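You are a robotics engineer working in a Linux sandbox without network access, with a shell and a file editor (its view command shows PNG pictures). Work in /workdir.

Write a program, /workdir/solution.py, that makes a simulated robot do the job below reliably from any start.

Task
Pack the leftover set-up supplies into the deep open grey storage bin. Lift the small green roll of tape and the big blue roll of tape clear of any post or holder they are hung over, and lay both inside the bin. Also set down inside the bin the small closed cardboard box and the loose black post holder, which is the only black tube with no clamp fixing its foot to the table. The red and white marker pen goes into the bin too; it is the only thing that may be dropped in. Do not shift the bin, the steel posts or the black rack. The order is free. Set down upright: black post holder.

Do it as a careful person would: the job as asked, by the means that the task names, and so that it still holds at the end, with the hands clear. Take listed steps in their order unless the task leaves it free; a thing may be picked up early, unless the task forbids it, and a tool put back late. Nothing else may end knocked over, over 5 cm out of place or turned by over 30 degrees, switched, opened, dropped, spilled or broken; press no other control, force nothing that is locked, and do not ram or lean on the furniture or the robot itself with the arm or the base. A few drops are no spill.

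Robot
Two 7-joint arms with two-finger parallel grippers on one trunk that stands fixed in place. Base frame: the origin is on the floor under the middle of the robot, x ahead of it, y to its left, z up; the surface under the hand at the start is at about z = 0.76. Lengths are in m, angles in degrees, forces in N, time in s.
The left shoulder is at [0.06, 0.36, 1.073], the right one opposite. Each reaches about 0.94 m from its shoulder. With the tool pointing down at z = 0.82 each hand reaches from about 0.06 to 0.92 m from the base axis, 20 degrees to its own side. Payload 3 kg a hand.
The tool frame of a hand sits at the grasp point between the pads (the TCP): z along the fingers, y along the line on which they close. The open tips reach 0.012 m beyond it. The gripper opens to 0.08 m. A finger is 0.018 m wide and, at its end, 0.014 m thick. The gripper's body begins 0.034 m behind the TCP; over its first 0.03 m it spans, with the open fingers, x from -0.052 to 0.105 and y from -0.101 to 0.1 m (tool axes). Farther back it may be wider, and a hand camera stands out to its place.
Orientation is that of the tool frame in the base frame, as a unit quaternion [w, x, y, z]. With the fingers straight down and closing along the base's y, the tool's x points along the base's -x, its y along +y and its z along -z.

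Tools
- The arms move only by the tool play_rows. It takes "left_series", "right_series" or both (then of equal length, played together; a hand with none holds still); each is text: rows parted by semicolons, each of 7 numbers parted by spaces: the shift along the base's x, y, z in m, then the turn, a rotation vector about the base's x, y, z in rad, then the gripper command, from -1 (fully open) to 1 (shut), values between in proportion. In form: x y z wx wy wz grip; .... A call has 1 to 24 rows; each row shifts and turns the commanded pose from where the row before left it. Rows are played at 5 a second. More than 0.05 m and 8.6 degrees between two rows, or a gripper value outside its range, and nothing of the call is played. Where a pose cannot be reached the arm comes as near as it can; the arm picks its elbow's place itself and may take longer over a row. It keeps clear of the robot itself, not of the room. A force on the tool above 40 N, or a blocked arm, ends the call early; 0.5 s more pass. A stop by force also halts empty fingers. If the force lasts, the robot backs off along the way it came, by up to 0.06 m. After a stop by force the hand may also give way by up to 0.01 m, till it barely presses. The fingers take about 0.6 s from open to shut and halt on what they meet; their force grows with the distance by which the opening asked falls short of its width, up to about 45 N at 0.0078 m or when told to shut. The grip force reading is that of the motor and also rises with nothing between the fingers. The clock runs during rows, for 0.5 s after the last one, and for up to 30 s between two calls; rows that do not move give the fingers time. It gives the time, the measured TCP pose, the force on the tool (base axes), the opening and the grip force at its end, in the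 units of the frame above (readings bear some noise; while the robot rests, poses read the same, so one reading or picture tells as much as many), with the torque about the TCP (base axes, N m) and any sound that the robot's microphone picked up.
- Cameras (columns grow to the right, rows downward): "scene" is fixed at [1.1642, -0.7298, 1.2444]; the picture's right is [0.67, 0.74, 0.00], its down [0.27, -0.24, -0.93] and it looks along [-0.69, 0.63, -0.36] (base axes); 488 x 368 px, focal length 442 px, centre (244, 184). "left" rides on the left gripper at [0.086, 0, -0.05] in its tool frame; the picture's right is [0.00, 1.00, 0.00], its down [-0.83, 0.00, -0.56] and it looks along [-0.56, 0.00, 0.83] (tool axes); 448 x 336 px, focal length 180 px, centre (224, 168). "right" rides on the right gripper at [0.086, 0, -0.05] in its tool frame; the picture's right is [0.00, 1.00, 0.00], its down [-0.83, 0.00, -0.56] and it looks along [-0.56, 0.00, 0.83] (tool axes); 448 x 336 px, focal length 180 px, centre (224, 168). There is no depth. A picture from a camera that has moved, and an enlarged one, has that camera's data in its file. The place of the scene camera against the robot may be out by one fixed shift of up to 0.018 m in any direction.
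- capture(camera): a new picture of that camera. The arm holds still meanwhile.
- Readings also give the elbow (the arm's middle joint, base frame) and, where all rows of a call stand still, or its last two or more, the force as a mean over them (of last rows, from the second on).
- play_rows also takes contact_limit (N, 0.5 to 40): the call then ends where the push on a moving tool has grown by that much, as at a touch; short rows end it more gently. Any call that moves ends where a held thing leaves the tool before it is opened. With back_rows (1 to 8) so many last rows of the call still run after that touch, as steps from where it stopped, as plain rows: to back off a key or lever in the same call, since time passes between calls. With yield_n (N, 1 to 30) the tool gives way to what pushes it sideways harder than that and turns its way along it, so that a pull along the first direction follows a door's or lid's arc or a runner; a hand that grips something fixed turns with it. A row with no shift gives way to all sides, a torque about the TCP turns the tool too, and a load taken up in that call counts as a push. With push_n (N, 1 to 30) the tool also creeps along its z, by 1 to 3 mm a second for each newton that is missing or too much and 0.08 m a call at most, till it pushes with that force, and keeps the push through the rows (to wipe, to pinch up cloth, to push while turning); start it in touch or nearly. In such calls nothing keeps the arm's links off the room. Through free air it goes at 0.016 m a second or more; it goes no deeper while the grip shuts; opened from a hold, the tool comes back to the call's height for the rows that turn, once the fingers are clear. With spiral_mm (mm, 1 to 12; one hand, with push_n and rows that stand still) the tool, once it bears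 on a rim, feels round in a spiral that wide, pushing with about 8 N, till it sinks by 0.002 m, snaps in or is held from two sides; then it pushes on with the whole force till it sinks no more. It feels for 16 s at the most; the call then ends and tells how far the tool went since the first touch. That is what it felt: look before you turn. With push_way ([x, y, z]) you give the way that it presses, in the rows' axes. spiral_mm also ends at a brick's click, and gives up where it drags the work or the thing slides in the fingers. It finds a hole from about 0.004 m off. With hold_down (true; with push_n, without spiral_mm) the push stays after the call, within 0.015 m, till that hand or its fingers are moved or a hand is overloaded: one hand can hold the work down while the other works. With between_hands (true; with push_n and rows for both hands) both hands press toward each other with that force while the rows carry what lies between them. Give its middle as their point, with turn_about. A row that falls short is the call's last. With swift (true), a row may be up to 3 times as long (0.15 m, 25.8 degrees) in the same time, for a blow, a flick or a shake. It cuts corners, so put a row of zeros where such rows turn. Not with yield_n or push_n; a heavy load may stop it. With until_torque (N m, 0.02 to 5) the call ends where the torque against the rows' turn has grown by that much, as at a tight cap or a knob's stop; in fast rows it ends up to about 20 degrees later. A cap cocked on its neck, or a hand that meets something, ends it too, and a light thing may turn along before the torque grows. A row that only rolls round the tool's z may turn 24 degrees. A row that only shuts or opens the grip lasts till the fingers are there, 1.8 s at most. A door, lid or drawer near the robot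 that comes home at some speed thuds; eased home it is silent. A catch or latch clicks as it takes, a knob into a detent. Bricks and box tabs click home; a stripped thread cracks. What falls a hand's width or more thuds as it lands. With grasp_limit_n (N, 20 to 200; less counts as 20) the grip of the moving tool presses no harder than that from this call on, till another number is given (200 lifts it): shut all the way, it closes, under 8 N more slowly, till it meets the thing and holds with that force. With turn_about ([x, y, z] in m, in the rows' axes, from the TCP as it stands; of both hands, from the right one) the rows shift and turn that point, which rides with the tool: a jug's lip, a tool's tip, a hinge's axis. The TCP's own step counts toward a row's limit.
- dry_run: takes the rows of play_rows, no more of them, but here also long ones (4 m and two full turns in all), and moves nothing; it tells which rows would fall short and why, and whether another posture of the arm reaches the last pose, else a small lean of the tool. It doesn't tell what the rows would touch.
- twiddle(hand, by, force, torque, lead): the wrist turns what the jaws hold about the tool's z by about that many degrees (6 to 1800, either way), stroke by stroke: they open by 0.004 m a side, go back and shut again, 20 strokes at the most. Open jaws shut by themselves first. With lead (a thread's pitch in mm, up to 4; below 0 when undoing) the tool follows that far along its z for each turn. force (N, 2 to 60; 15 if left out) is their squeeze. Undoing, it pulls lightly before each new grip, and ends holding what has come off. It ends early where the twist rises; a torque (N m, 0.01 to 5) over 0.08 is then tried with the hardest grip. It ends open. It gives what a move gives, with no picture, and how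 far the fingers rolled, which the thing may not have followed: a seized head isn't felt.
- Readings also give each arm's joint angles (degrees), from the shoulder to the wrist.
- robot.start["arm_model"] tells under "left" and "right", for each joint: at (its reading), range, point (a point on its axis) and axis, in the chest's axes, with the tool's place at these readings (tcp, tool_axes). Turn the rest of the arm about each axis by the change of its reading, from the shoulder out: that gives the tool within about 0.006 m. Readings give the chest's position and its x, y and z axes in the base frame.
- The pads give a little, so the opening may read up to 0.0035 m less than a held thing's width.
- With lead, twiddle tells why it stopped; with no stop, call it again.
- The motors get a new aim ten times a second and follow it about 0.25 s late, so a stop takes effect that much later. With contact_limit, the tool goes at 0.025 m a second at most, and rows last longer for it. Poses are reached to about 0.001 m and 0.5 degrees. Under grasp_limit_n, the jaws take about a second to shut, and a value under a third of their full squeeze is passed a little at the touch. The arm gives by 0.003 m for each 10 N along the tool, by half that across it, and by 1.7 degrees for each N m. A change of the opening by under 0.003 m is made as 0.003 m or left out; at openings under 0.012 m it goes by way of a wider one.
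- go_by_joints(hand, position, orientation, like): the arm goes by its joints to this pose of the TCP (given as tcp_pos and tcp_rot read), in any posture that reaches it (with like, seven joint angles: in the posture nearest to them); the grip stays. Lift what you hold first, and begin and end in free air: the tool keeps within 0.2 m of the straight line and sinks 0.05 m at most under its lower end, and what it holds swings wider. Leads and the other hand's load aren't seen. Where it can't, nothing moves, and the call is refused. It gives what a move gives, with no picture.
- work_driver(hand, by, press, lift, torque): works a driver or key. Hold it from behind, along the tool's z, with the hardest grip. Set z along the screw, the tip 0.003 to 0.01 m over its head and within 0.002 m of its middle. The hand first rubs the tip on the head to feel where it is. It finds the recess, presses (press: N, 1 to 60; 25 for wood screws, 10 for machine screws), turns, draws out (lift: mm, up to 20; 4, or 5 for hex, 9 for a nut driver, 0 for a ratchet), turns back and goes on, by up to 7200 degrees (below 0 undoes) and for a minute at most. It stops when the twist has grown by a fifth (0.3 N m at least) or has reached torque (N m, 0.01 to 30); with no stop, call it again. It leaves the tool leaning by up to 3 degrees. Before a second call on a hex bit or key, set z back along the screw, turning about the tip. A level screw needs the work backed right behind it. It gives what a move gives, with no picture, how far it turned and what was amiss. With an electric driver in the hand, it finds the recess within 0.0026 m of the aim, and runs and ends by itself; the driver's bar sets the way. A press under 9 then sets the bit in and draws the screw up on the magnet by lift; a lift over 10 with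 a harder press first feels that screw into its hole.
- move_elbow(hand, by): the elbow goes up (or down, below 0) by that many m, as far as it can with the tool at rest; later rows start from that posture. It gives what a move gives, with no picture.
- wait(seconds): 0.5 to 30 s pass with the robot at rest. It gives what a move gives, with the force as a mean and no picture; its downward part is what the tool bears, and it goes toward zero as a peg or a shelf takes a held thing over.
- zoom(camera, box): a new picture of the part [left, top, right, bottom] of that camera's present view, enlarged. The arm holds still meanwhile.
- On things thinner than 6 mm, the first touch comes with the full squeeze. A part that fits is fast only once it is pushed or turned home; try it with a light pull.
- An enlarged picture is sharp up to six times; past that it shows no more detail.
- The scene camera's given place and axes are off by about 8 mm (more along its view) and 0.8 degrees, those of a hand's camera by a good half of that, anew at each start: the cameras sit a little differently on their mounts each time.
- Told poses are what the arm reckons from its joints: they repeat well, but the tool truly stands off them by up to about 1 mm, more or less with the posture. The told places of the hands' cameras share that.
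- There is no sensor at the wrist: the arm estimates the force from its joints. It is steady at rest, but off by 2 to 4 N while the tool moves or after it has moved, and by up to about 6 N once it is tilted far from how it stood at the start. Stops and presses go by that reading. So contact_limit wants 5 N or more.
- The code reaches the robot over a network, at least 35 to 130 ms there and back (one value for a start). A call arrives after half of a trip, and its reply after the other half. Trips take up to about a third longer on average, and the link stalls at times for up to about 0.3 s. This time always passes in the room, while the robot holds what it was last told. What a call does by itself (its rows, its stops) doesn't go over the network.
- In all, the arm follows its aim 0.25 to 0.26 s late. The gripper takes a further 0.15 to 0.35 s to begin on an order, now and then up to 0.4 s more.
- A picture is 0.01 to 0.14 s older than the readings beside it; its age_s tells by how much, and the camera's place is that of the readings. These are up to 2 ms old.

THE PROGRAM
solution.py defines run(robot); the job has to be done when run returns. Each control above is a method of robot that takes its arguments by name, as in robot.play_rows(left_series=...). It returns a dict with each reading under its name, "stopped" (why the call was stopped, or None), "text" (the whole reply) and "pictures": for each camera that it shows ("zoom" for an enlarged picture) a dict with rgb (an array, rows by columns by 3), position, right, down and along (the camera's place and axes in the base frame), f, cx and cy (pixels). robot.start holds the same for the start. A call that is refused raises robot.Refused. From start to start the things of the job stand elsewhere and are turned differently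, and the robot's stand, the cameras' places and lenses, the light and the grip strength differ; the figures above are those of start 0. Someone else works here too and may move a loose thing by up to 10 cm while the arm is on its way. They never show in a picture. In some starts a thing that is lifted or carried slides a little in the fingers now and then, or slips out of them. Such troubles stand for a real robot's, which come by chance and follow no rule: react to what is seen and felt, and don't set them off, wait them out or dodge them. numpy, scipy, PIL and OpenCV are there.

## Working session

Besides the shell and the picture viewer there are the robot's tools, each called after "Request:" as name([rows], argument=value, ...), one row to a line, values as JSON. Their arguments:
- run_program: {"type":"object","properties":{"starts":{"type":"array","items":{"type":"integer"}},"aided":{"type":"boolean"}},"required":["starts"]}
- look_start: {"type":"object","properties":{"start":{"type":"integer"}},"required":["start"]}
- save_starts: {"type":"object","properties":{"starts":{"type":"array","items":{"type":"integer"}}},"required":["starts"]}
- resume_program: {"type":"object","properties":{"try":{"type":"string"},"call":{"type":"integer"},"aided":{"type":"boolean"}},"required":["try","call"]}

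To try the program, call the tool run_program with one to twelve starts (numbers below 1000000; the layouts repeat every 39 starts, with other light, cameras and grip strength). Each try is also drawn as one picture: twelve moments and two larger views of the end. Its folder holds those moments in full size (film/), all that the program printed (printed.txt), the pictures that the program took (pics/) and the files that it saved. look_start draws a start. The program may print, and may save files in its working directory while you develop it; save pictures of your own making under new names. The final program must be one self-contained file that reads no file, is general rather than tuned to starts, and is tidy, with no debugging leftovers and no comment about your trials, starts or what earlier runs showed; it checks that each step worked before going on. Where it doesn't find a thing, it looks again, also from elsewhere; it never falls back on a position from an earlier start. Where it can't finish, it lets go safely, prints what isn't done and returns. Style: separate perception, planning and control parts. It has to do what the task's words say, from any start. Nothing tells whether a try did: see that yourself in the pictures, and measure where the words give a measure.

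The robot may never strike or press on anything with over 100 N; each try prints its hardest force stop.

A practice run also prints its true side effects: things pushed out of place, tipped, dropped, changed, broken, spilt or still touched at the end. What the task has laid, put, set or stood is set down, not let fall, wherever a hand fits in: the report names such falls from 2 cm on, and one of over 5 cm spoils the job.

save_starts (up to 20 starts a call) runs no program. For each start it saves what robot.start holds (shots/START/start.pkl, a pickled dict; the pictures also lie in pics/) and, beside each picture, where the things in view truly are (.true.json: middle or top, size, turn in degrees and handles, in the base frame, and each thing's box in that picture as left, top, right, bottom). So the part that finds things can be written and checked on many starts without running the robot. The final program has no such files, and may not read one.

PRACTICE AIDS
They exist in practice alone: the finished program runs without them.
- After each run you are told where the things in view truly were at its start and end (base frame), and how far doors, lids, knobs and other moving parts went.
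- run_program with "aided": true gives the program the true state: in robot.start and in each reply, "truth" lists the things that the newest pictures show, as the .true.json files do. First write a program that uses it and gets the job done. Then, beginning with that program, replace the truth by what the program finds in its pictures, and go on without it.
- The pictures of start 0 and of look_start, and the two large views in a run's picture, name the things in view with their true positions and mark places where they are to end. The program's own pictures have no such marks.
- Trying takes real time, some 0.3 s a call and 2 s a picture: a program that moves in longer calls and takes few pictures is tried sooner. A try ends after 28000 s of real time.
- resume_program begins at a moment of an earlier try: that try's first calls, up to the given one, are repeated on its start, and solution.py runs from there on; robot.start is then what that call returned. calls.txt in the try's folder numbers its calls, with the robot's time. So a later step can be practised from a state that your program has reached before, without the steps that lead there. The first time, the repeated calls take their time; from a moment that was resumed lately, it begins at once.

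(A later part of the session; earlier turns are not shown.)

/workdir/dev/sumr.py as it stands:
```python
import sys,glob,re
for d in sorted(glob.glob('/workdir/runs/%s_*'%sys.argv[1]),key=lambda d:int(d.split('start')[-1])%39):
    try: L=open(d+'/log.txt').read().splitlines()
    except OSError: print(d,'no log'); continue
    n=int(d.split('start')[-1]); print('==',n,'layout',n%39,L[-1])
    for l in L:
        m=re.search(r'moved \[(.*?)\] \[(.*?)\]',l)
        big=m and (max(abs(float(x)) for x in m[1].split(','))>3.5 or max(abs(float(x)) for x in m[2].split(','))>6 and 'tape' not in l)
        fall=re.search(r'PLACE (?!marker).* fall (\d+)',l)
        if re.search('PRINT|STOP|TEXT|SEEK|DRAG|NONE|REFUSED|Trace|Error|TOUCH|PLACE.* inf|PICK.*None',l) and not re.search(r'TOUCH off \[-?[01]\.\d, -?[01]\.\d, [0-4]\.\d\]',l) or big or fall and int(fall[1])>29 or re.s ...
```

Request:
run_program(starts=[103,111,116,98,78,86,109,93,79,105,82,102], aided=true)

```text
start 103: the program ran to its end; ended at 721 s after 427 calls; force stops 0; side effects: none; picture: runs/017_start103/film.png
truly, at the start (base frame, m): masking tape middle [0.52, 0.233, 0.772], turned -90.0 degrees; parts bin top [0.459, -0.003, 0.764], turned 125.0 degrees; short screw box middle [0.616, -0.233, 0.785], turned -84.0 degrees; insulating tape middle [0.66, 0.435, 0.784], turned -90.0 degrees; tall post holder middle [0.516, 0.25, 0.795], turned -90.0 degrees; marker pen middle [0.566, 0.459, 0.769], turned -74.0 degrees; parts bin middle [0.459, -0.003, 0.822], turned 125.0 degrees; upper mirror knob middle [0.667, 0.218, 0.862], turned to 0.0 degrees (shut 0.0, open 120.0); beam shutter middle [0.71, -0.242, 0.865], slid to 0.0 (shut 0.0, open 0.025); filter wheel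 middle [0.734, -0.168, 0.845], turned to 0.0 degrees (shut 0.0, open 270.0); lower mirror knob middle [0.691, 0.242, 0.828], turned to 0.0 degrees (shut 0.0, open 120.0); long optical post middle [0.66, 0.429, 0.803], turned -90.0 degrees; waveplate lever middle [0.714, 0.021, 0.854], turned to -0.0 degrees (shut 0.0, open 46.0); short optical post middle [0.66, 0.39, 0.791], turned -90.0 degrees; hex key middle [0.635, -0.09, 0.762], turned -90.0 degrees; post rack middle [0.66, 0.37, 0.773], turned -90.0 degrees
truly, at the end (base frame, m): masking tape middle [0.423, -0.018, 0.776], turned -133.0 degrees; parts bin top [0.459, -0.003, 0.764], turned 125.0 degrees; short screw box middle [0.519, 0.013, 0.789], turned 127.0 degrees; insulating tape middle [0.423, -0.02, 0.773], turned 141.0 degrees; tall post holder middle [0.486, 0.069, 0.799], turned 134.0 degrees; marker pen middle [0.423, -0.029, 0.798], turned 47.0 degrees; parts bin middle [0.459, -0.003, 0.822], turned 125.0 degrees
truly, parts that move: upper mirror knob turns from 0 (shut) to 120 (open) degrees: 0 at the start, 0 to 0 on the way, 0 at the end; beam shutter slides from 0 (shut) to 25 (open) mm: 0 at the start, 0 to 0 on the way, 0 at the end; filter wheel turns from 0 (shut) to 270 (open) degrees: 0 at the start, 0 to 0 on the way, 0 at the end; lower mirror knob turns from 0 (shut) to 120 (open) degrees: 0 at the start, 0 to 0 on the way, 0 at the end; waveplate lever turns from 0 (shut) to 46 (open) degrees: -0 at the start, -0 to -0 on the way, -0 at the end; laser key switch turns from 0 (shut) to 90 (open) degrees: 0 at the start, 0 to 0 on the way, 0 at the end; emission button slides from 0 (shut) to 4 (open) mm: -0 at the start, -0 to -0 on the way, -0 at the end; meter hold button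 slides from 0 (shut) to 4 (open) mm: -0 at the start, -0 to -0 on the way, -0 at the end
blue tape: it is no longer where it was
Everything is in the bin.

start 111: the program ran to its end; ended at 622 s after 360 calls; force stops 0; side effects: none; picture: runs/017_start111/film.png
truly, at the start (base frame, m): masking tape middle [0.57, 0.233, 0.772], turned -90.0 degrees; parts bin top [0.505, -0.025, 0.764], turned 31.0 degrees; short screw box middle [0.457, -0.328, 0.785], turned -24.0 degrees; insulating tape middle [0.71, 0.435, 0.784], turned -90.0 degrees; tall post holder middle [0.565, 0.25, 0.795], turned -90.0 degrees; marker pen middle [0.482, 0.494, 0.769], turned 169.0 degrees; parts bin middle [0.505, -0.025, 0.822], turned 31.0 degrees; waveplate lever middle [0.764, 0.022, 0.854], turned to -0.0 degrees (shut 0.0, open 46.0); upper mirror knob middle [0.717, 0.218, 0.862], turned to 0.0 degrees (shut 0.0, open 120.0); beam shutter middle [0.76, -0.242, 0.865], slid to 0.0 (shut 0.0, open 0.025); filter wheel middle [0.784, -0.168, 0.845], turned to 0.0 degrees (shut 0.0, open 270.0); hex key middle [0.685, -0.09, 0.762], turned -90.0 degrees; lower mirror knob middle [0.741, 0.242, 0.828], turned to 0.0 degrees (shut 0.0, open 120.0)
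truly, at the end (base frame, m): masking tape middle [0.498, 0.01, 0.776], turned 136.0 degrees; parts bin top [0.505, -0.025, 0.764], turned 31.0 degrees; short screw box middle [0.553, -0.066, 0.789], turned 30.0 degrees; insulating tape middle [0.499, 0.01, 0.773], turned 38.0 degrees; tall post holder middle [0.498, -0.104, 0.799], turned 43.0 degrees; marker pen middle [0.483, 0.016, 0.797], turned 146.0 degrees; parts bin middle [0.505, -0.025, 0.822], turned 31.0 degrees
truly, parts that move: waveplate lever turns from 0 (shut) to 46 (open) degrees: -0 at the start, -0 to -0 on the way, -0 at the end; upper mirror knob turns from 0 (shut) to 120 (open) degrees: 0 at the start, 0 to 0 on the way, 0 at the end; beam shutter slides from 0 (shut) to 25 (open) mm: 0 at the start, 0 to 0 on the way, 0 at the end; filter wheel turns from 0 (shut) to 270 (open) degrees: 0 at the start, 0 to 0 on the way, 0 at the end; lower mirror knob turns from 0 (shut) to 120 (open) degrees: 0 at the start, 0 to 0 on the way, 0 at the end; pump laser shutter slides from 0 (shut) to 40 (open) mm: 40 at the start, 40 to 40 on the way, 40 at the end
post holder: it is no longer where it was
Everything is in the bin.

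start 116: the program ran to its end; ended at 534 s after 328 calls; force stops 0; side effects: none; picture: runs/017_start116/film.png
truly, at the start (base frame, m): masking tape middle [0.52, 0.183, 0.772], turned -90.0 degrees; parts bin top [0.457, -0.022, 0.764], turned -120.0 degrees; short screw box middle [0.566, -0.35, 0.785], turned -164.0 degrees; insulating tape middle [0.66, 0.385, 0.784], turned -90.0 degrees; tall post holder middle [0.516, 0.2, 0.795], turned -90.0 degrees; marker pen middle [0.542, 0.366, 0.769], turned -10.0 degrees; parts bin middle [0.457, -0.022, 0.822], turned -120.0 degrees; long optical post middle [0.66, 0.379, 0.803], turned -90.0 degrees; short optical post middle [0.66, 0.34, 0.791], turned -90.0 degrees; upper mirror knob middle [0.667, 0.168, 0.862], turned to 0.0 degrees (shut 0.0, open 120.0); post rack middle [0.66, 0.32, 0.773], turned -90.0 degrees; lower mirror knob middle [0.691, 0.192, 0.828], turned to 0.0 degrees (shut 0.0, open 120.0); freshly glued glass cube middle [0.74, 0.42, 0.775], turned -105.0 degrees; medium optical post middle [0.75, 0.27, 0.79], turned -90.0 degrees; lid middle [0.67, 0.61, 0.81], turned -90.0 degrees; beam shutter middle [0.71, -0.292, 0.865], slid to 0.0 (shut 0.0, open 0.025)
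truly, at the end (base frame, m): masking tape middle [0.491, -0.032, 0.776], turned 123.0 degrees; parts bin top [0.457, -0.022, 0.764], turned -120.0 degrees; short screw box middle [0.398, -0.012, 0.789], turned -117.0 degrees; insulating tape middle [0.492, -0.034, 0.773], turned 44.0 degrees; tall post holder middle [0.425, 0.05, 0.799], turned -106.0 degrees; marker pen middle [0.502, -0.036, 0.797], turned 171.0 degrees; parts bin middle [0.457, -0.022, 0.822], turned -120.0 degrees
truly, parts that move: upper mirror knob turns from 0 (shut) to 120 (open) degrees: 0 at the start, 0 to 0 on the way, 0 at the end; lower mirror knob turns from 0 (shut) to 120 (open) degrees: 0 at the start, 0 to 0 on the way, 0 at the end; beam shutter slides from 0 (shut) to 25 (open) mm: 0 at the start, 0 to 0 on the way, 0 at the end; waveplate lever turns from 0 (shut) to 46 (open) degrees: -0 at the start, -0 to -0 on the way, -0 at the end; filter wheel turns from 0 (shut) to 270 (open) degrees: 0 at the start, 0 to 0 on the way, 0 at the end; laser key switch turns from 0 (shut) to 90 (open) degrees: 0 at the start, 0 to 0 on the way, 0 at the end; current dial turns from 0 (shut) to 270 (open) degrees: 0 at the start, 0 to 0 on the way, 0 at the end; laser emergency stop slides from 0 (shut) to 6 (open) mm: 0 at the start, 0 to 0 on the way, 0 at the end
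Everything is in the bin.

start 98: the program ran to its end; ended at 526 s after 315 calls; force stops 0; side effects: none; picture: runs/017_start98/film.png
truly, at the start (base frame, m): masking tape middle [0.57, 0.233, 0.772], turned -90.0 degrees; parts bin top [0.503, 0.008, 0.764], turned 89.0 degrees; short screw box middle [0.568, -0.347, 0.785], turned -144.0 degrees; insulating tape middle [0.71, 0.435, 0.784], turned -90.0 degrees; tall post holder middle [0.565, 0.25, 0.795], turned -90.0 degrees; marker pen middle [0.46, 0.334, 0.769], turned 105.0 degrees; parts bin middle [0.503, 0.008, 0.822], turned 89.0 degrees; upper mirror knob middle [0.717, 0.218, 0.862], turned to 0.0 degrees (shut 0.0, open 120.0); long optical post middle [0.71, 0.429, 0.803], turned -90.0 degrees; short optical post middle [0.71, 0.39, 0.791], turned -90.0 degrees; lower mirror knob middle [0.741, 0.242, 0.828], turned to 0.0 degrees (shut 0.0, open 120.0); post rack middle [0.71, 0.37, 0.773], turned -90.0 degrees; beam shutter middle [0.76, -0.242, 0.865], slid to 0.0 (shut 0.0, open 0.025); medium optical post middle [0.8, 0.32, 0.79], turned -90.0 degrees; waveplate lever middle [0.764, 0.022, 0.854], turned to -0.0 degrees (shut 0.0, open 46.0); filter wheel middle [0.784, -0.168, 0.845], turned to 0.0 degrees (shut 0.0, open 270.0)
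truly, at the end (base frame, m): masking tape middle [0.473, 0.011, 0.776], turned -173.0 degrees; parts bin top [0.503, 0.008, 0.764], turned 89.0 degrees; short screw box middle [0.567, -0.013, 0.789], turned -94.0 degrees; insulating tape middle [0.472, 0.012, 0.773], turned 116.0 degrees; tall post holder middle [0.57, 0.05, 0.799], turned 99.0 degrees; marker pen middle [0.463, 0.018, 0.797], turned 178.0 degrees; parts bin middle [0.503, 0.008, 0.822], turned 89.0 degrees
truly, parts that move: upper mirror knob turns from 0 (shut) to 120 (open) degrees: 0 at the start, 0 to 0 on the way, 0 at the end; lower mirror knob turns from 0 (shut) to 120 (open) degrees: 0 at the start, 0 to 0 on the way, 0 at the end; beam shutter slides from 0 (shut) to 25 (open) mm: 0 at the start, 0 to 0 on the way, 0 at the end; waveplate lever turns from 0 (shut) to 46 (open) degrees: -0 at the start, -0 to -0 on the way, -0 at the end; filter wheel turns from 0 (shut) to 270 (open) degrees: 0 at the start, 0 to 0 on the way, 0 at the end
Everything is in the bin.

start 78: the program ran to its end; ended at 532 s after 298 calls; force stops 0; side effects: none; picture: runs/017_start78/film.png
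truly, at the start (base frame, m): masking tape middle [0.57, 0.033, 0.772], turned -90.0 degrees; parts bin top [0.524, -0.217, 0.764], turned 83.0 degrees; short screw box middle [0.673, -0.514, 0.785], turned -178.0 degrees; insulating tape middle [0.71, 0.235, 0.784], turned -90.0 degrees; tall post holder middle [0.565, 0.05, 0.795], turned -90.0 degrees; marker pen middle [0.618, 0.269, 0.769], turned 62.0 degrees; parts bin middle [0.524, -0.217, 0.822], turned 83.0 degrees; waveplate lever middle [0.764, -0.178, 0.854], turned to -0.0 degrees (shut 0.0, open 46.0); beam shutter middle [0.76, -0.442, 0.865], slid to 0.0 (shut 0.0, open 0.025); filter wheel middle [0.784, -0.368, 0.845], turned to 0.0 degrees (shut 0.0, open 270.0); upper mirror knob middle [0.717, 0.018, 0.862], turned to 0.0 degrees (shut 0.0, open 120.0); hex key middle [0.685, -0.29, 0.762], turned -90.0 degrees; long optical post middle [0.71, 0.229, 0.803], turned -90.0 degrees; short optical post middle [0.71, 0.19, 0.791], turned -90.0 degrees; cured mirror middle [0.683, -0.15, 0.768], turned -98.0 degrees; lower mirror knob middle [0.741, 0.042, 0.828], turned to 0.0 degrees (shut 0.0, open 120.0)
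truly, at the end (base frame, m): masking tape middle [0.493, -0.204, 0.776], turned 174.0 degrees; parts bin top [0.524, -0.217, 0.764], turned 83.0 degrees; short screw box middle [0.581, -0.242, 0.789], turned -102.0 degrees; insulating tape middle [0.491, -0.202, 0.773], turned 87.0 degrees; tall post holder middle [0.595, -0.175, 0.799], turned 83.0 degrees; marker pen middle [0.482, -0.193, 0.799], turned 2.0 degrees; parts bin middle [0.524, -0.217, 0.822], turned 83.0 degrees
truly, parts that move: waveplate lever turns from 0 (shut) to 46 (open) degrees: -0 at the start, -0 to -0 on the way, -0 at the end; beam shutter slides from 0 (shut) to 25 (open) mm: 0 at the start, 0 to 0 on the way, 0 at the end; filter wheel turns from 0 (shut) to 270 (open) degrees: 0 at the start, 0 to 0 on the way, 0 at the end; upper mirror knob turns from 0 (shut) to 120 (open) degrees: 0 at the start, 0 to 0 on the way, 0 at the end; lower mirror knob turns from 0 (shut) to 120 (open) degrees: 0 at the start, 0 to 0 on the way, 0 at the end
Everything is in the bin.

start 86: the program ran to its end; ended at 727 s after 408 calls; force stops 0; side effects: none; picture: runs/017_start86/film.png
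truly, at the start (base frame, m): masking tape middle [0.57, 0.133, 0.772], turned -90.0 degrees; parts bin top [0.503, -0.152, 0.764], turned -77.0 degrees; short screw box middle [0.605, -0.459, 0.785], turned 6.0 degrees; insulating tape middle [0.71, 0.335, 0.784], turned -90.0 degrees; tall post holder middle [0.565, 0.15, 0.795], turned -90.0 degrees; marker pen middle [0.432, 0.413, 0.769], turned -107.0 degrees; parts bin middle [0.503, -0.152, 0.822], turned -77.0 degrees; beam shutter middle [0.76, -0.342, 0.865], slid to 0.0 (shut 0.0, open 0.025); filter wheel middle [0.784, -0.268, 0.845], turned to 0.0 degrees (shut 0.0, open 270.0); upper mirror knob middle [0.717, 0.118, 0.862], turned to 0.0 degrees (shut 0.0, open 120.0); waveplate lever middle [0.764, -0.079, 0.854], turned to -0.0 degrees (shut 0.0, open 46.0); hex key middle [0.685, -0.19, 0.762], turned -90.0 degrees; lower mirror knob middle [0.741, 0.142, 0.828], turned to 0.0 degrees (shut 0.0, open 120.0); long optical post middle [0.71, 0.329, 0.803], turned -90.0 degrees; short optical post middle [0.71, 0.29, 0.791], turned -90.0 degrees; post rack middle [0.71, 0.27, 0.773], turned -90.0 degrees
truly, at the end (base frame, m): masking tape middle [0.528, -0.135, 0.776], turned 154.0 degrees; parts bin top [0.503, -0.152, 0.764], turned -77.0 degrees; short screw box middle [0.446, -0.186, 0.789], turned 104.0 degrees; insulating tape middle [0.533, -0.133, 0.773], turned 76.0 degrees; tall post holder middle [0.427, -0.121, 0.799], turned -61.0 degrees; marker pen middle [0.537, -0.144, 0.798], turned -154.0 degrees; parts bin middle [0.503, -0.152, 0.822], turned -77.0 degrees
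truly, parts that move: beam shutter slides from 0 (shut) to 25 (open) mm: 0 at the start, 0 to 0 on the way, 0 at the end; filter wheel turns from 0 (shut) to 270 (open) degrees: 0 at the start, 0 to 0 on the way, 0 at the end; upper mirror knob turns from 0 (shut) to 120 (open) degrees: 0 at the start, 0 to 0 on the way, 0 at the end; waveplate lever turns from 0 (shut) to 46 (open) degrees: -0 at the start, -0 to -0 on the way, -0 at the end; lower mirror knob turns from 0 (shut) to 120 (open) degrees: 0 at the start, 0 to 0 on the way, 0 at the end; meter power button slides from 0 (shut) to 4 (open) mm: -0 at the start, -0 to -0 on the way, -0 at the end; pump laser shutter slides from 0 (shut) to 40 (open) mm: 40 at the start, 40 to 40 on the way, 40 at the end
blue tape: stopped in row 14 (left hand): the held thing left the tool; the commanded pose is now the measured one
blue tape: stopped in row 7 (left hand): the held thing left the tool; the commanded pose is now the measured one
blue tape: stopped in row 5 (left hand): the held thing left the tool; the commanded pose is now the measured one
Everything is in the bin.

start 109: the program ran to its end; ended at 899 s after 484 calls; force stops 0; side effects: none; picture: runs/017_start109/film.png
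truly, at the start (base frame, m): masking tape middle [0.67, 0.033, 0.772], turned -90.0 degrees; parts bin top [0.575, -0.24, 0.764], turned -167.0 degrees; short screw box middle [0.746, -0.559, 0.785], turned -21.0 degrees; insulating tape middle [0.81, 0.235, 0.784], turned -90.0 degrees; tall post holder middle [0.665, 0.05, 0.795], turned -90.0 degrees; marker pen middle [0.743, 0.394, 0.769], turned -13.0 degrees; parts bin middle [0.575, -0.24, 0.822], turned -167.0 degrees; beam shutter middle [0.86, -0.442, 0.865], slid to 0.0 (shut 0.0, open 0.025); filter wheel middle [0.884, -0.368, 0.845], turned to 0.0 degrees (shut 0.0, open 270.0); hex key middle [0.785, -0.29, 0.762], turned -90.0 degrees; upper mirror knob middle [0.817, 0.018, 0.862], turned to 0.0 degrees (shut 0.0, open 120.0); long optical post middle [0.81, 0.229, 0.803], turned -90.0 degrees
truly, at the end (base frame, m): masking tape middle [0.577, -0.281, 0.776], turned -139.0 degrees; parts bin top [0.575, -0.24, 0.764], turned -168.0 degrees; short screw box middle [0.542, -0.193, 0.789], turned 10.0 degrees; insulating tape middle [0.578, -0.28, 0.773], turned -135.0 degrees; tall post holder middle [0.607, -0.168, 0.799], turned -152.0 degrees; marker pen middle [0.743, 0.394, 0.769], turned -13.0 degrees; parts bin middle [0.575, -0.24, 0.822], turned -168.0 degrees
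truly, parts that move: beam shutter slides from 0 (shut) to 25 (open) mm: 0 at the start, 0 to 0 on the way, 0 at the end; filter wheel turns from 0 (shut) to 270 (open) degrees: 0 at the start, 0 to 0 on the way, 0 at the end; upper mirror knob turns from 0 (shut) to 120 (open) degrees: 0 at the start, 0 to 0 on the way, 0 at the end; lower mirror knob turns from 0 (shut) to 120 (open) degrees: 0 at the start, 0 to 0 on the way, 0 at the end; waveplate lever turns from 0 (shut) to 46 (open) degrees: -0 at the start, -0 to -0 on the way, -0 at the end; pump button slides from 0 (shut) to 4 (open) mm: -0 at the start, -0 to -0 on the way, -0 at the end; laser emergency stop slides from 0 (shut) to 6 (open) mm: 0 at the start, 0 to 0 on the way, 0 at the end; pump laser shutter slides from 0 (shut) to 40 (open) mm: 40 at the start, 40 to 40 on the way, 40 at the end
marker pen: it is no longer where it was
marker pen: it is no longer where it was
marker pen: it is no longer where it was
marker pen: it is no longer where it was
marker pen: it is no longer where it was
marker pen: it is no longer where it was
marker pen: it is no longer where it was
marker pen: it is no longer where it was
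marker pen: it is no longer where it was
marker pen: it is no longer where it was
marker pen: it is no longer where it was
marker pen: it is no longer where it was
Not done: marker pen

start 93: the program ran to its end; ended at 1130 s after 558 calls; force stops 0; side effects: deck holder tipped; picture: runs/017_start93/film.png
truly, at the start (base frame, m): masking tape middle [0.57, 0.033, 0.772], turned -90.0 degrees; parts bin top [0.471, -0.167, 0.764], turned 176.0 degrees; short screw box middle [0.478, -0.546, 0.785], turned -79.0 degrees; insulating tape middle [0.71, 0.235, 0.784], turned -90.0 degrees; tall post holder middle [0.565, 0.05, 0.795], turned -90.0 degrees; marker pen middle [0.477, 0.384, 0.769], turned 71.0 degrees; parts bin middle [0.471, -0.167, 0.822], turned 176.0 degrees; long optical post middle [0.71, 0.229, 0.803], turned -90.0 degrees; upper mirror knob middle [0.717, 0.018, 0.862], turned to 0.0 degrees (shut 0.0, open 120.0); short optical post middle [0.71, 0.19, 0.791], turned -90.0 degrees; lower mirror knob middle [0.741, 0.042, 0.828], turned to 0.0 degrees (shut 0.0, open 120.0); beam shutter middle [0.76, -0.442, 0.865], slid to 0.0 (shut 0.0, open 0.025); post rack middle [0.71, 0.17, 0.773], turned -90.0 degrees; filter wheel middle [0.784, -0.368, 0.845], turned to 0.0 degrees (shut 0.0, open 270.0); medium optical post middle [0.8, 0.12, 0.79], turned -90.0 degrees; freshly glued glass cube middle [0.79, 0.27, 0.775], turned -105.0 degrees
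truly, at the end (base frame, m): masking tape middle [0.469, -0.193, 0.776], turned -140.0 degrees; parts bin top [0.471, -0.167, 0.764], turned 176.0 degrees; short screw box middle [0.459, -0.098, 0.789], turned 8.0 degrees; insulating tape middle [0.463, -0.197, 0.773], turned -156.0 degrees; tall post holder middle [0.536, 0.156, 0.778], turned 22.0 degrees; marker pen middle [0.465, -0.196, 0.798], turned -111.0 degrees; parts bin middle [0.471, -0.167, 0.822], turned 176.0 degrees
truly, parts that move: upper mirror knob turns from 0 (shut) to 120 (open) degrees: 0 at the start, 0 to 0 on the way, 0 at the end; lower mirror knob turns from 0 (shut) to 120 (open) degrees: 0 at the start, 0 to 0 on the way, 0 at the end; beam shutter slides from 0 (shut) to 25 (open) mm: 0 at the start, 0 to 0 on the way, 0 at the end; filter wheel turns from 0 (shut) to 270 (open) degrees: 0 at the start, 0 to 0 on the way, 0 at the end; waveplate lever turns from 0 (shut) to 46 (open) degrees: -0 at the start, -0 to -0 on the way, -0 at the end; pump laser shutter slides from 0 (shut) to 40 (open) mm: 40 at the start, 40 to 40 on the way, 40 at the end
post holder: stopped in row 12 (right hand): the held thing left the tool; the commanded pose is now the measured one
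blue tape: stopped in row 16 (left hand): the held thing left the tool; the commanded pose is now the measured one
blue tape: it is no longer where it was
post holder: stopped in row 8 (left hand): the held thing left the tool; the commanded pose is now the measured one
post holder: stopped in row 8 (left hand): the held thing left the tool; the commanded pose is now the measured one
post holder: it cannot be set down there as it is held
post holder: it cannot be set down there as it is held
post holder: it cannot be set down there as it is held
post holder: it cannot be set down there as it is held
post holder: it cannot be set down there as it is held
post holder: it cannot be set down there as it is held
post holder: it cannot be set down there as it is held
post holder: it cannot be set down there as it is held
Not done: post holder

start 79: the program ran to its end; ended at 620 s after 354 calls; force stops 0; side effects: none; picture: runs/017_start79/film.png
truly, at the start (base frame, m): masking tape middle [0.52, 0.083, 0.772], turned -90.0 degrees; parts bin top [0.482, -0.167, 0.764], turned -162.0 degrees; short screw box middle [0.426, -0.465, 0.785], turned 137.0 degrees; insulating tape middle [0.66, 0.285, 0.784], turned -90.0 degrees; tall post holder middle [0.515, 0.1, 0.795], turned -90.0 degrees; marker pen middle [0.541, 0.356, 0.769], turned -95.0 degrees; parts bin middle [0.482, -0.167, 0.822], turned -162.0 degrees; upper mirror knob middle [0.667, 0.068, 0.862], turned to 0.0 degrees (shut 0.0, open 120.0); lower mirror knob middle [0.691, 0.092, 0.828], turned to 0.0 degrees (shut 0.0, open 120.0); beam shutter middle [0.71, -0.392, 0.865], slid to 0.0 (shut 0.0, open 0.025); long optical post middle [0.66, 0.279, 0.803], turned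 -90.0 degrees; short optical post middle [0.66, 0.24, 0.791], turned -90.0 degrees; filter wheel middle [0.734, -0.318, 0.845], turned to 0.0 degrees (shut 0.0, open 270.0); waveplate lever middle [0.714, -0.128, 0.854], turned to -0.0 degrees (shut 0.0, open 46.0); medium optical post middle [0.75, 0.17, 0.79], turned -90.0 degrees; post rack middle [0.66, 0.22, 0.773], turned -90.0 degrees
truly, at the end (base frame, m): masking tape middle [0.485, -0.201, 0.776], turned -69.0 degrees; parts bin top [0.482, -0.167, 0.764], turned -162.0 degrees; short screw box middle [0.481, -0.106, 0.789], turned -166.0 degrees; insulating tape middle [0.485, -0.202, 0.773], turned -132.0 degrees; tall post holder middle [0.417, -0.12, 0.799], turned -154.0 degrees; marker pen middle [0.493, -0.21, 0.798], turned -88.0 degrees; parts bin middle [0.482, -0.167, 0.822], turned -162.0 degrees
truly, parts that move: upper mirror knob turns from 0 (shut) to 120 (open) degrees: 0 at the start, 0 to 0 on the way, 0 at the end; lower mirror knob turns from 0 (shut) to 120 (open) degrees: 0 at the start, 0 to 0 on the way, 0 at the end; beam shutter slides from 0 (shut) to 25 (open) mm: 0 at the start, 0 to 0 on the way, 0 at the end; filter wheel turns from 0 (shut) to 270 (open) degrees: 0 at the start, 0 to 0 on the way, 0 at the end; waveplate lever turns from 0 (shut) to 46 (open) degrees: -0 at the start, -0 to -0 on the way, -0 at the end; laser key switch turns from 0 (shut) to 90 (open) degrees: 0 at the start, 0 to 0 on the way, 0 at the end; meter hold button slides from 0 (shut) to 4 (open) mm: -0 at the start, -0 to -0 on the way, -0 at the end
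post holder: it has slipped out of the fingers
blue tape: it is no longer where it was
marker pen: it is no longer where it was
Everything is in the bin.

start 105: the program ran to its end; ended at 538 s after 311 calls; force stops 0; side effects: none; picture: runs/017_start105/film.png
truly, at the start (base frame, m): masking tape middle [0.57, 0.033, 0.772], turned -90.0 degrees; parts bin top [0.503, -0.176, 0.764], turned -7.0 degrees; short screw box middle [0.441, -0.495, 0.785], turned 26.0 degrees; insulating tape middle [0.71, 0.235, 0.784], turned -90.0 degrees; tall post holder middle [0.565, 0.05, 0.795], turned -90.0 degrees; marker pen middle [0.585, 0.367, 0.769], turned -144.0 degrees; parts bin middle [0.503, -0.176, 0.822], turned -7.0 degrees; waveplate lever middle [0.764, -0.178, 0.854], turned to -0.0 degrees (shut 0.0, open 46.0); beam shutter middle [0.76, -0.442, 0.865], slid to 0.0 (shut 0.0, open 0.025); upper mirror knob middle [0.717, 0.018, 0.862], turned to 0.0 degrees (shut 0.0, open 120.0); filter wheel middle [0.784, -0.368, 0.845], turned to 0.0 degrees (shut 0.0, open 270.0); hex key middle [0.685, -0.29, 0.762], turned -90.0 degrees; lower mirror knob middle [0.741, 0.042, 0.828], turned to 0.0 degrees (shut 0.0, open 120.0); cured mirror middle [0.683, -0.15, 0.768], turned -98.0 degrees; long optical post middle [0.71, 0.229, 0.803], turned -90.0 degrees; short optical post middle [0.71, 0.19, 0.791], turned -90.0 degrees
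truly, at the end (base frame, m): masking tape middle [0.517, -0.141, 0.776], turned 97.0 degrees; parts bin top [0.503, -0.176, 0.764], turned -7.0 degrees; short screw box middle [0.515, -0.241, 0.789], turned 169.0 degrees; insulating tape middle [0.514, -0.139, 0.773], turned 15.0 degrees; tall post holder middle [0.448, -0.236, 0.799], turned 7.0 degrees; marker pen middle [0.542, -0.14, 0.797], turned -93.0 degrees; parts bin middle [0.503, -0.176, 0.822], turned -7.0 degrees
truly, parts that move: waveplate lever turns from 0 (shut) to 46 (open) degrees: -0 at the start, -0 to -0 on the way, -0 at the end; beam shutter slides from 0 (shut) to 25 (open) mm: 0 at the start, 0 to 0 on the way, 0 at the end; upper mirror knob turns from 0 (shut) to 120 (open) degrees: 0 at the start, 0 to 0 on the way, 0 at the end; filter wheel turns from 0 (shut) to 270 (open) degrees: 0 at the start, 0 to 0 on the way, 0 at the end; lower mirror knob turns from 0 (shut) to 120 (open) degrees: 0 at the start, 0 to 0 on the way, 0 at the end
blue tape: it is no longer where it was
Everything is in the bin.

start 82: the program ran to its end; ended at 648 s after 353 calls; force stops 0; side effects: none; picture: runs/017_start82/film.png
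truly, at the start (base frame, m): masking tape middle [0.72, 0.083, 0.772], turned -90.0 degrees; parts bin top [0.646, -0.163, 0.764], turned -10.0 degrees; short screw box middle [0.707, -0.364, 0.785], turned 70.0 degrees; insulating tape middle [0.86, 0.285, 0.784], turned -90.0 degrees; tall post holder middle [0.715, 0.1, 0.795], turned -90.0 degrees; marker pen middle [0.841, 0.423, 0.769], turned 149.0 degrees; parts bin middle [0.646, -0.163, 0.822], turned -10.0 degrees
truly, at the end (base frame, m): masking tape middle [0.665, -0.128, 0.776], turned 53.0 degrees; parts bin top [0.646, -0.163, 0.764], turned -10.0 degrees; short screw box middle [0.659, -0.219, 0.789], turned 170.0 degrees; insulating tape middle [0.666, -0.129, 0.773], turned -157.0 degrees; tall post holder middle [0.591, -0.223, 0.799], turned 81.0 degrees; marker pen middle [0.651, -0.123, 0.809], turned 97.0 degrees; parts bin middle [0.646, -0.163, 0.822], turned -10.0 degrees
truly, parts that move: upper mirror knob turns from 0 (shut) to 120 (open) degrees: 0 at the start, 0 to 0 on the way, 0 at the end; lower mirror knob turns from 0 (shut) to 120 (open) degrees: 0 at the start, 0 to 0 on the way, 0 at the end; waveplate lever turns from 0 (shut) to 46 (open) degrees: -0 at the start, -0 to -0 on the way, -0 at the end; filter wheel turns from 0 (shut) to 270 (open) degrees: 0 at the start, 0 to 0 on the way, 0 at the end; beam shutter slides from 0 (shut) to 25 (open) mm: 0 at the start, 0 to 0 on the way, 0 at the end; pump button slides from 0 (shut) to 4 (open) mm: -0 at the start, -0 to -0 on the way, -0 at the end; pump line valve knob turns from 0 (shut) to 90 (open) degrees: 0 at the start, 0 to 0 on the way, 0 at the end
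green tape: stopped (left hand): the held thing left the tool; the commanded pose is now the measured one
marker pen: it is no longer where it was
Everything is in the bin.

start 102: the program ran to its end; ended at 620 s after 331 calls; force stops 0; side effects: none; picture: runs/017_start102/film.png
truly, at the start (base frame, m): masking tape middle [0.72, 0.083, 0.772], turned -90.0 degrees; parts bin top [0.656, -0.148, 0.764], turned -137.0 degrees; short screw box middle [0.811, -0.432, 0.785], turned -43.0 degrees; insulating tape middle [0.86, 0.285, 0.784], turned -90.0 degrees; tall post holder middle [0.715, 0.1, 0.795], turned -90.0 degrees; marker pen middle [0.717, 0.388, 0.769], turned -162.0 degrees; parts bin middle [0.656, -0.148, 0.822], turned -137.0 degrees; beam shutter middle [0.91, -0.392, 0.865], slid to 0.0 (shut 0.0, open 0.025); hex key middle [0.835, -0.24, 0.762], turned -90.0 degrees; upper mirror knob middle [0.867, 0.068, 0.862], turned to 0.0 degrees (shut 0.0, open 120.0); filter wheel middle [0.934, -0.318, 0.845], turned to 0.0 degrees (shut 0.0, open 270.0)
truly, at the end (base frame, m): masking tape middle [0.69, -0.175, 0.776], turned 122.0 degrees; parts bin top [0.656, -0.148, 0.764], turned -137.0 degrees; short screw box middle [0.61, -0.125, 0.789], turned 44.0 degrees; insulating tape middle [0.684, -0.171, 0.773], turned 3.0 degrees; tall post holder middle [0.645, -0.072, 0.799], turned -125.0 degrees; marker pen middle [0.716, -0.141, 0.799], turned -58.0 degrees; parts bin middle [0.656, -0.148, 0.822], turned -137.0 degrees
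truly, parts that move: beam shutter slides from 0 (shut) to 25 (open) mm: 0 at the start, 0 to 0 on the way, 0 at the end; upper mirror knob turns from 0 (shut) to 120 (open) degrees: 0 at the start, 0 to 0 on the way, 0 at the end; filter wheel turns from 0 (shut) to 270 (open) degrees: 0 at the start, 0 to 0 on the way, 0 at the end; lower mirror knob turns from 0 (shut) to 120 (open) degrees: 0 at the start, 0 to 0 on the way, 0 at the end; waveplate lever turns from 0 (shut) to 46 (open) degrees: -0 at the start, -0 to -0 on the way, -0 at the end; current dial turns from 0 (shut) to 270 (open) degrees: 0 at the start, 0 to 0 on the way, 0 at the end; pump laser shutter slides from 0 (shut) to 40 (open) mm: 40 at the start, 40 to 40 on the way, 40 at the end
post holder: it has slipped out of the fingers
blue tape: stopped in row 5 (left hand): the held thing left the tool; the commanded pose is now the measured one
Everything is in the bin.
```

```bash
cd /workdir/dev; python sumr.py 017 | awk '/layout 31|layout 15/{skip=1;print;next} /^==/{skip=0} !skip' | cut -c1-160
```

```text
== 78 layout 0 [298 532s  90c] end
   [134 247s  54c] STOP play_rows stopped in row 14 (right hand): the force on the tool changed by as much as was asked; the commanded pose now  [-1.0, -0.9, 1.
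   [280 499s  87c]    in_hand marker pen 62 1.10/1.11 moved [-3.6, 0.2, 3.1] [1.0, 0.0, 1.0] gap 0.0158 err [-2.5, 1.8, -2.8] yaw 0.1 tilt 12/11
   [298 532s  90c] PRINT Everything is in the bin.
== 79 layout 1 [354 620s 127c] end
   [ 82 137s  42c]    in_hand green tape 21 1.22/1.21 moved [-4.9, -0.0, 6.1] [0.0, -4.0, 0.0] gap 0.0593 err [0.7, -1.0, -0.9]  tilt 17/20
   [138 231s  53c] STOP play_rows stopped in row 9 (right hand): the held thing left the tool; the commanded pose is now the measured one [-0.1, -0.3, 0.5]
   [138 231s  53c] TEXT , 0.0, 1.0]] heard: thud stopped in row 9 (right hand): the held thing left the  [31.1, 0.0, 1.5, 141.8, 4.1, 49.1, 14.2]
   [138 231s  53c]    TOUCH off [-0.2, 0.6, 95.2] F [-0.1, -0.3, 0.5] gap 0.0293
   [139 233s  53c] PRINT post holder: it has slipped out of the fingers
   [150 246s  71c]    SEEK post holder [33, 34, 35] 1.24 [0.414, -0.115, 0.039] err [-7.4, 1.7, -0.0] yaw -80.1 tilt 1/0
   [169 303s  84c] PRINT blue tape: it is no longer where it was
   [184 325s  87c]    SEEK blue tape [40, 41, 42] 1.48 [0.466, 0.108, 0.012] err [-0.3, 0.5, 0.5]  tilt 0/0
   [304 536s 118c] PRINT marker pen: it is no longer where it was
   [354 620s 127c] PRINT Everything is in the bin.
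== 82 layout 4 [353 648s 109c] end
   [ 70 136s  42c] STOP go_by_joints stopped (left hand): the held thing left the tool; the commanded pose is now the measured one [0.1, -0.1, 1.5]
   [ 70 136s  42c] TEXT .0013, 1.0]] heard: thud stopped (left hand): the held thing left the tool; the  [31.4, -33.4, -3.8, 107.3, -2.2, 106.0, 27.8]
   [ 70 136s  42c] PRINT green tape: stopped (left hand): the held thing left the tool; the commanded pose is now the measured one
   [ 79 149s  46c]    SEEK green tape [22, 23, 24] 1.33 [0.669, 0.162, 0.01] err [-0.7, 0.3, 0.5]  tilt 0/0
   [155 295s  62c] STOP play_rows stopped in row 14 (right hand): the force on the tool changed by as much as was asked; the commanded pose now  [0.9, 0.1, -0.9
   [289 538s  99c] PRINT marker pen: it is no longer where it was
   [301 558s 102c]    SEEK marker pen [66, 67, 68] 1.10 [0.774, 0.487, 0.009] err [-1.2, -2.3, -0.2] yaw 1.5 tilt 0/0
   [353 648s 109c] PRINT Everything is in the bin.
== 86 layout 8 [408 728s 127c] end
   [139 242s  53c] STOP play_rows stopped in row 14 (left hand): the force on the tool changed by as much as was asked; the commanded pose now l [1.7, 0.0, 1.6]
   [182 324s  67c] STOP play_rows stopped in row 14 (left hand): the held thing left the tool; the commanded pose is now the measured one [1.1, 0.8, 0.5]
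   [182 324s  67c]    TOUCH off [0.1, 0.3, -12.9] F [1.1, 0.8, 0.5] gap 0.0
   [182 324s  67c] PRINT blue tape: stopped in row 14 (left hand): the held thing left the tool; the commanded pose is now the measured one
   [198 347s  69c]    SEEK blue tape [41, 42, 43] 1.48 [0.544, 0.148, 0.012] err [1.1, 1.1, 0.5]  tilt 0/0
   [214 386s  80c] STOP play_rows stopped in row 7 (left hand): the held thing left the tool; the commanded pose is now the measured one [2.1, -0.1, 0.6]
   [214 386s  80c]    TOUCH off [0.6, -0.8, -45.2] F [2.1, -0.1, 0.6] gap 0.0
   [214 386s  80c] PRINT blue tape: stopped in row 7 (left hand): the held thing left the tool; the commanded pose is now the measured one
   [230 410s  82c]    SEEK blue tape [46, 47, 48] 1.49 [0.548, 0.15, 0.012] err [0.6, 1.1, 0.5]  tilt 0/0
   [248 456s  93c] STOP play_rows stopped in row 5 (left hand): the held thing left the tool; the commanded pose is now the measured one [1.6, -0.5, 1.2]
   [248 456s  93c] TEXT , 0.0, 1.0]] heard: thud stopped in row 5 (left hand): the held thing left the t [31.5, -33.4, -3.8, 107.4, -2.1, 105.8, 27.6]
   [248 456s  93c] PRINT blue tape: stopped in row 5 (left hand): the held thing left the tool; the commanded pose is now the measured one
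   [262 475s  96c]    SEEK blue tape [51, 52, 53] 1.49 [0.545, 0.151, 0.012] err [0.2, 0.8, 0.5]  tilt 0/0
   [332 603s 114c]    in_hand box 66 1.10/1.10 moved [-2.4, 0.2, 10.0] [-1.0, -3.0, -1.0] gap 0.0588 err [1.6, -0.3, -1.2] yaw 1.5 tilt 3/0
   [339 616s 115c] STOP play_rows stopped in row 14 (right hand): the force on the tool changed by as much as was asked; the commanded pose now  [-0.4, -2.6, -0
   [386 693s 123c]    in_hand marker pen 77 1.07/1.02 moved [0.4, 0.6, 4.0] [-1.0, -2.0, -0.0] gap 0.0156 err [0.9, -0.6, 1.3] yaw 0.2 tilt 3/1
   [408 728s 127c] PRINT Everything is in the bin.
== 93 layout 15 [558 1129s 233c] end
== 98 layout 20 [315 526s  91c] end
   [ 82 143s  42c] PLACE green tape 8.0 tool [0.011, 0.03, 0.051] [-165.0, 11.0, -22.0] rest [0.009, 0.034, 0.013] fall 30
   [135 236s  53c] STOP play_rows stopped in row 14 (left hand): the force on the tool changed by as much as was asked; the commanded pose now l [0.0, -1.0, 1.8
   [243 408s  78c]    in_hand box 51 1.05/1.02 moved [-0.2, -0.7, 4.9] [-3.0, -1.0, -2.0] gap 0.059 err [-1.2, -0.2, -3.7] yaw -0.0 tilt 3/0
   [315 526s  91c] PRINT Everything is in the bin.
== 102 layout 24 [331 620s 127c] end
   [130 238s  52c] STOP play_rows stopped in row 8 (left hand): the held thing left the tool; the commanded pose is now the measured one [0.0, -0.4, 0.2]
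   [130 238s  52c]    TOUCH off [0.0, -1.7, 29.0] F [0.0, -0.4, 0.2] gap 0.0
   [131 240s  52c] PRINT post holder: it has slipped out of the fingers
   [143 256s  70c]    SEEK post holder [33, 34, 35] 1.06 [0.642, -0.069, 0.038] err [-8.0, 3.7, -0.7] yaw -155.3 tilt 2/0
   [163 319s  84c] STOP play_rows stopped in row 5 (left hand): the held thing left the tool; the commanded pose is now the measured one [0.3, -1.4, 1.1]
   [163 319s  84c] PRINT blue tape: stopped in row 5 (left hand): the held thing left the tool; the commanded pose is now the measured one
   [173 332s  86c]    SEEK blue tape [41, 42, 43] 1.48 [0.592, 0.163, 0.012] err [-0.3, -0.5, 0.5]  tilt 0/0
   [331 620s 127c] PRINT Everything is in the bin.
== 103 layout 25 [427 721s 112c] end
   [158 266s  53c] STOP play_rows stopped in row 14 (left hand): the force on the tool changed by as much as was asked; the commanded pose now l [0.0, -1.3, 1.2
   [200 340s  68c] PRINT blue tape: it is no longer where it was
   [217 364s  71c]    SEEK blue tape [40, 41, 42] 1.44 [0.424, 0.219, 0.012] err [-1.1, -0.2, 0.5]  tilt 0/0
   [297 495s  91c] DRAG box left 6.5 [0.615, -0.232, 0.065] [-30.0, -10.0, 0.0] [-0.1, 0.0, 0.0]
   [332 553s  95c]    SEEK box [58, 59, 60] 1.33 [0.544, -0.226, 0.025] err [0.0, 0.5, 0.0] yaw -0.1 tilt 0/0
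   [406 687s 108c]    in_hand marker pen 75 1.11/1.05 moved [0.9, 1.4, -3.8] [0.0, -3.0, -1.0] gap 0.016 err [1.1, 1.9, 1.8] yaw -0.4 tilt 3/5
   [427 721s 112c] PRINT Everything is in the bin.
== 105 layout 27 [311 538s 103c] end
   [157 278s  67c] PRINT blue tape: it is no longer where it was
   [168 294s  70c]    SEEK blue tape [40, 41, 42] 1.48 [0.614, 0.081, 0.012] err [1.4, -1.6, 0.5]  tilt 0/0
   [311 538s 103c] PRINT Everything is in the bin.
== 109 layout 31 [484 899s 112c] end
== 111 layout 33 [360 622s 134c] end
   [111 186s  67c]    SEEK post holder [26, 27, 28] 0.98 [0.559, 0.25, 0.033] err [-0.5, -1.2, -2.8] yaw -7.6 tilt 5/0
   [118 221s  68c] PRINT post holder: it is no longer where it was
   [129 236s  87c]    SEEK post holder [30, 31, 32] 0.98 [0.563, 0.25, 0.033] err [3.1, -0.7, -2.0] yaw -11.0 tilt 2/0
   [148 284s  90c]    in_hand post holder 36 0.97/0.95 moved [-5.2, -1.7, 0.4] [0.0, -0.0, 0.0] gap 0.0389 err [6.5, 2.9, -4.0] yaw -10.3 tilt 0/1
   [221 409s 116c] DRAG box left 23.9 [0.458, -0.328, 0.065] [-60.0, -10.0, 0.0] [0.026, -0.015, 0.0]
   [264 465s 119c]    SEEK box [56, 57, 58] 1.25 [0.476, -0.339, 0.025] err [-0.0, 0.9, 0.0] yaw -0.0 tilt 0/0
   [271 479s 121c] REFUSED go_by_joints it found no way there; nothing moved
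   [291 509s 123c]    in_hand box 62 NONE 0.57/0.58 gap 0.059
   [338 587s 130c]    in_hand marker pen 72 0.93/0.96 moved [5.4, 1.2, -1.1] [-1.0, 4.0, -0.0] gap 0.0158 err [-0.6, 3.7, 1.9] yaw -0.2 tilt 4/0
   [360 622s 134c] PRINT Everything is in the bin.
== 116 layout 38 [328 534s  90c] end
   [ 87 148s  43c] PLACE green tape 9.6 tool [-0.008, 0.03, 0.053] [-13.0, 19.0, 19.0] rest [-0.009, 0.033, 0.013] fall 32
   [142 242s  54c] STOP play_rows stopped in row 14 (left hand): the force on the tool changed by as much as was asked; the commanded pose now l [-0.7, 0.1, 0.6
   [328 534s  90c] PRINT Everything is in the bin.
```

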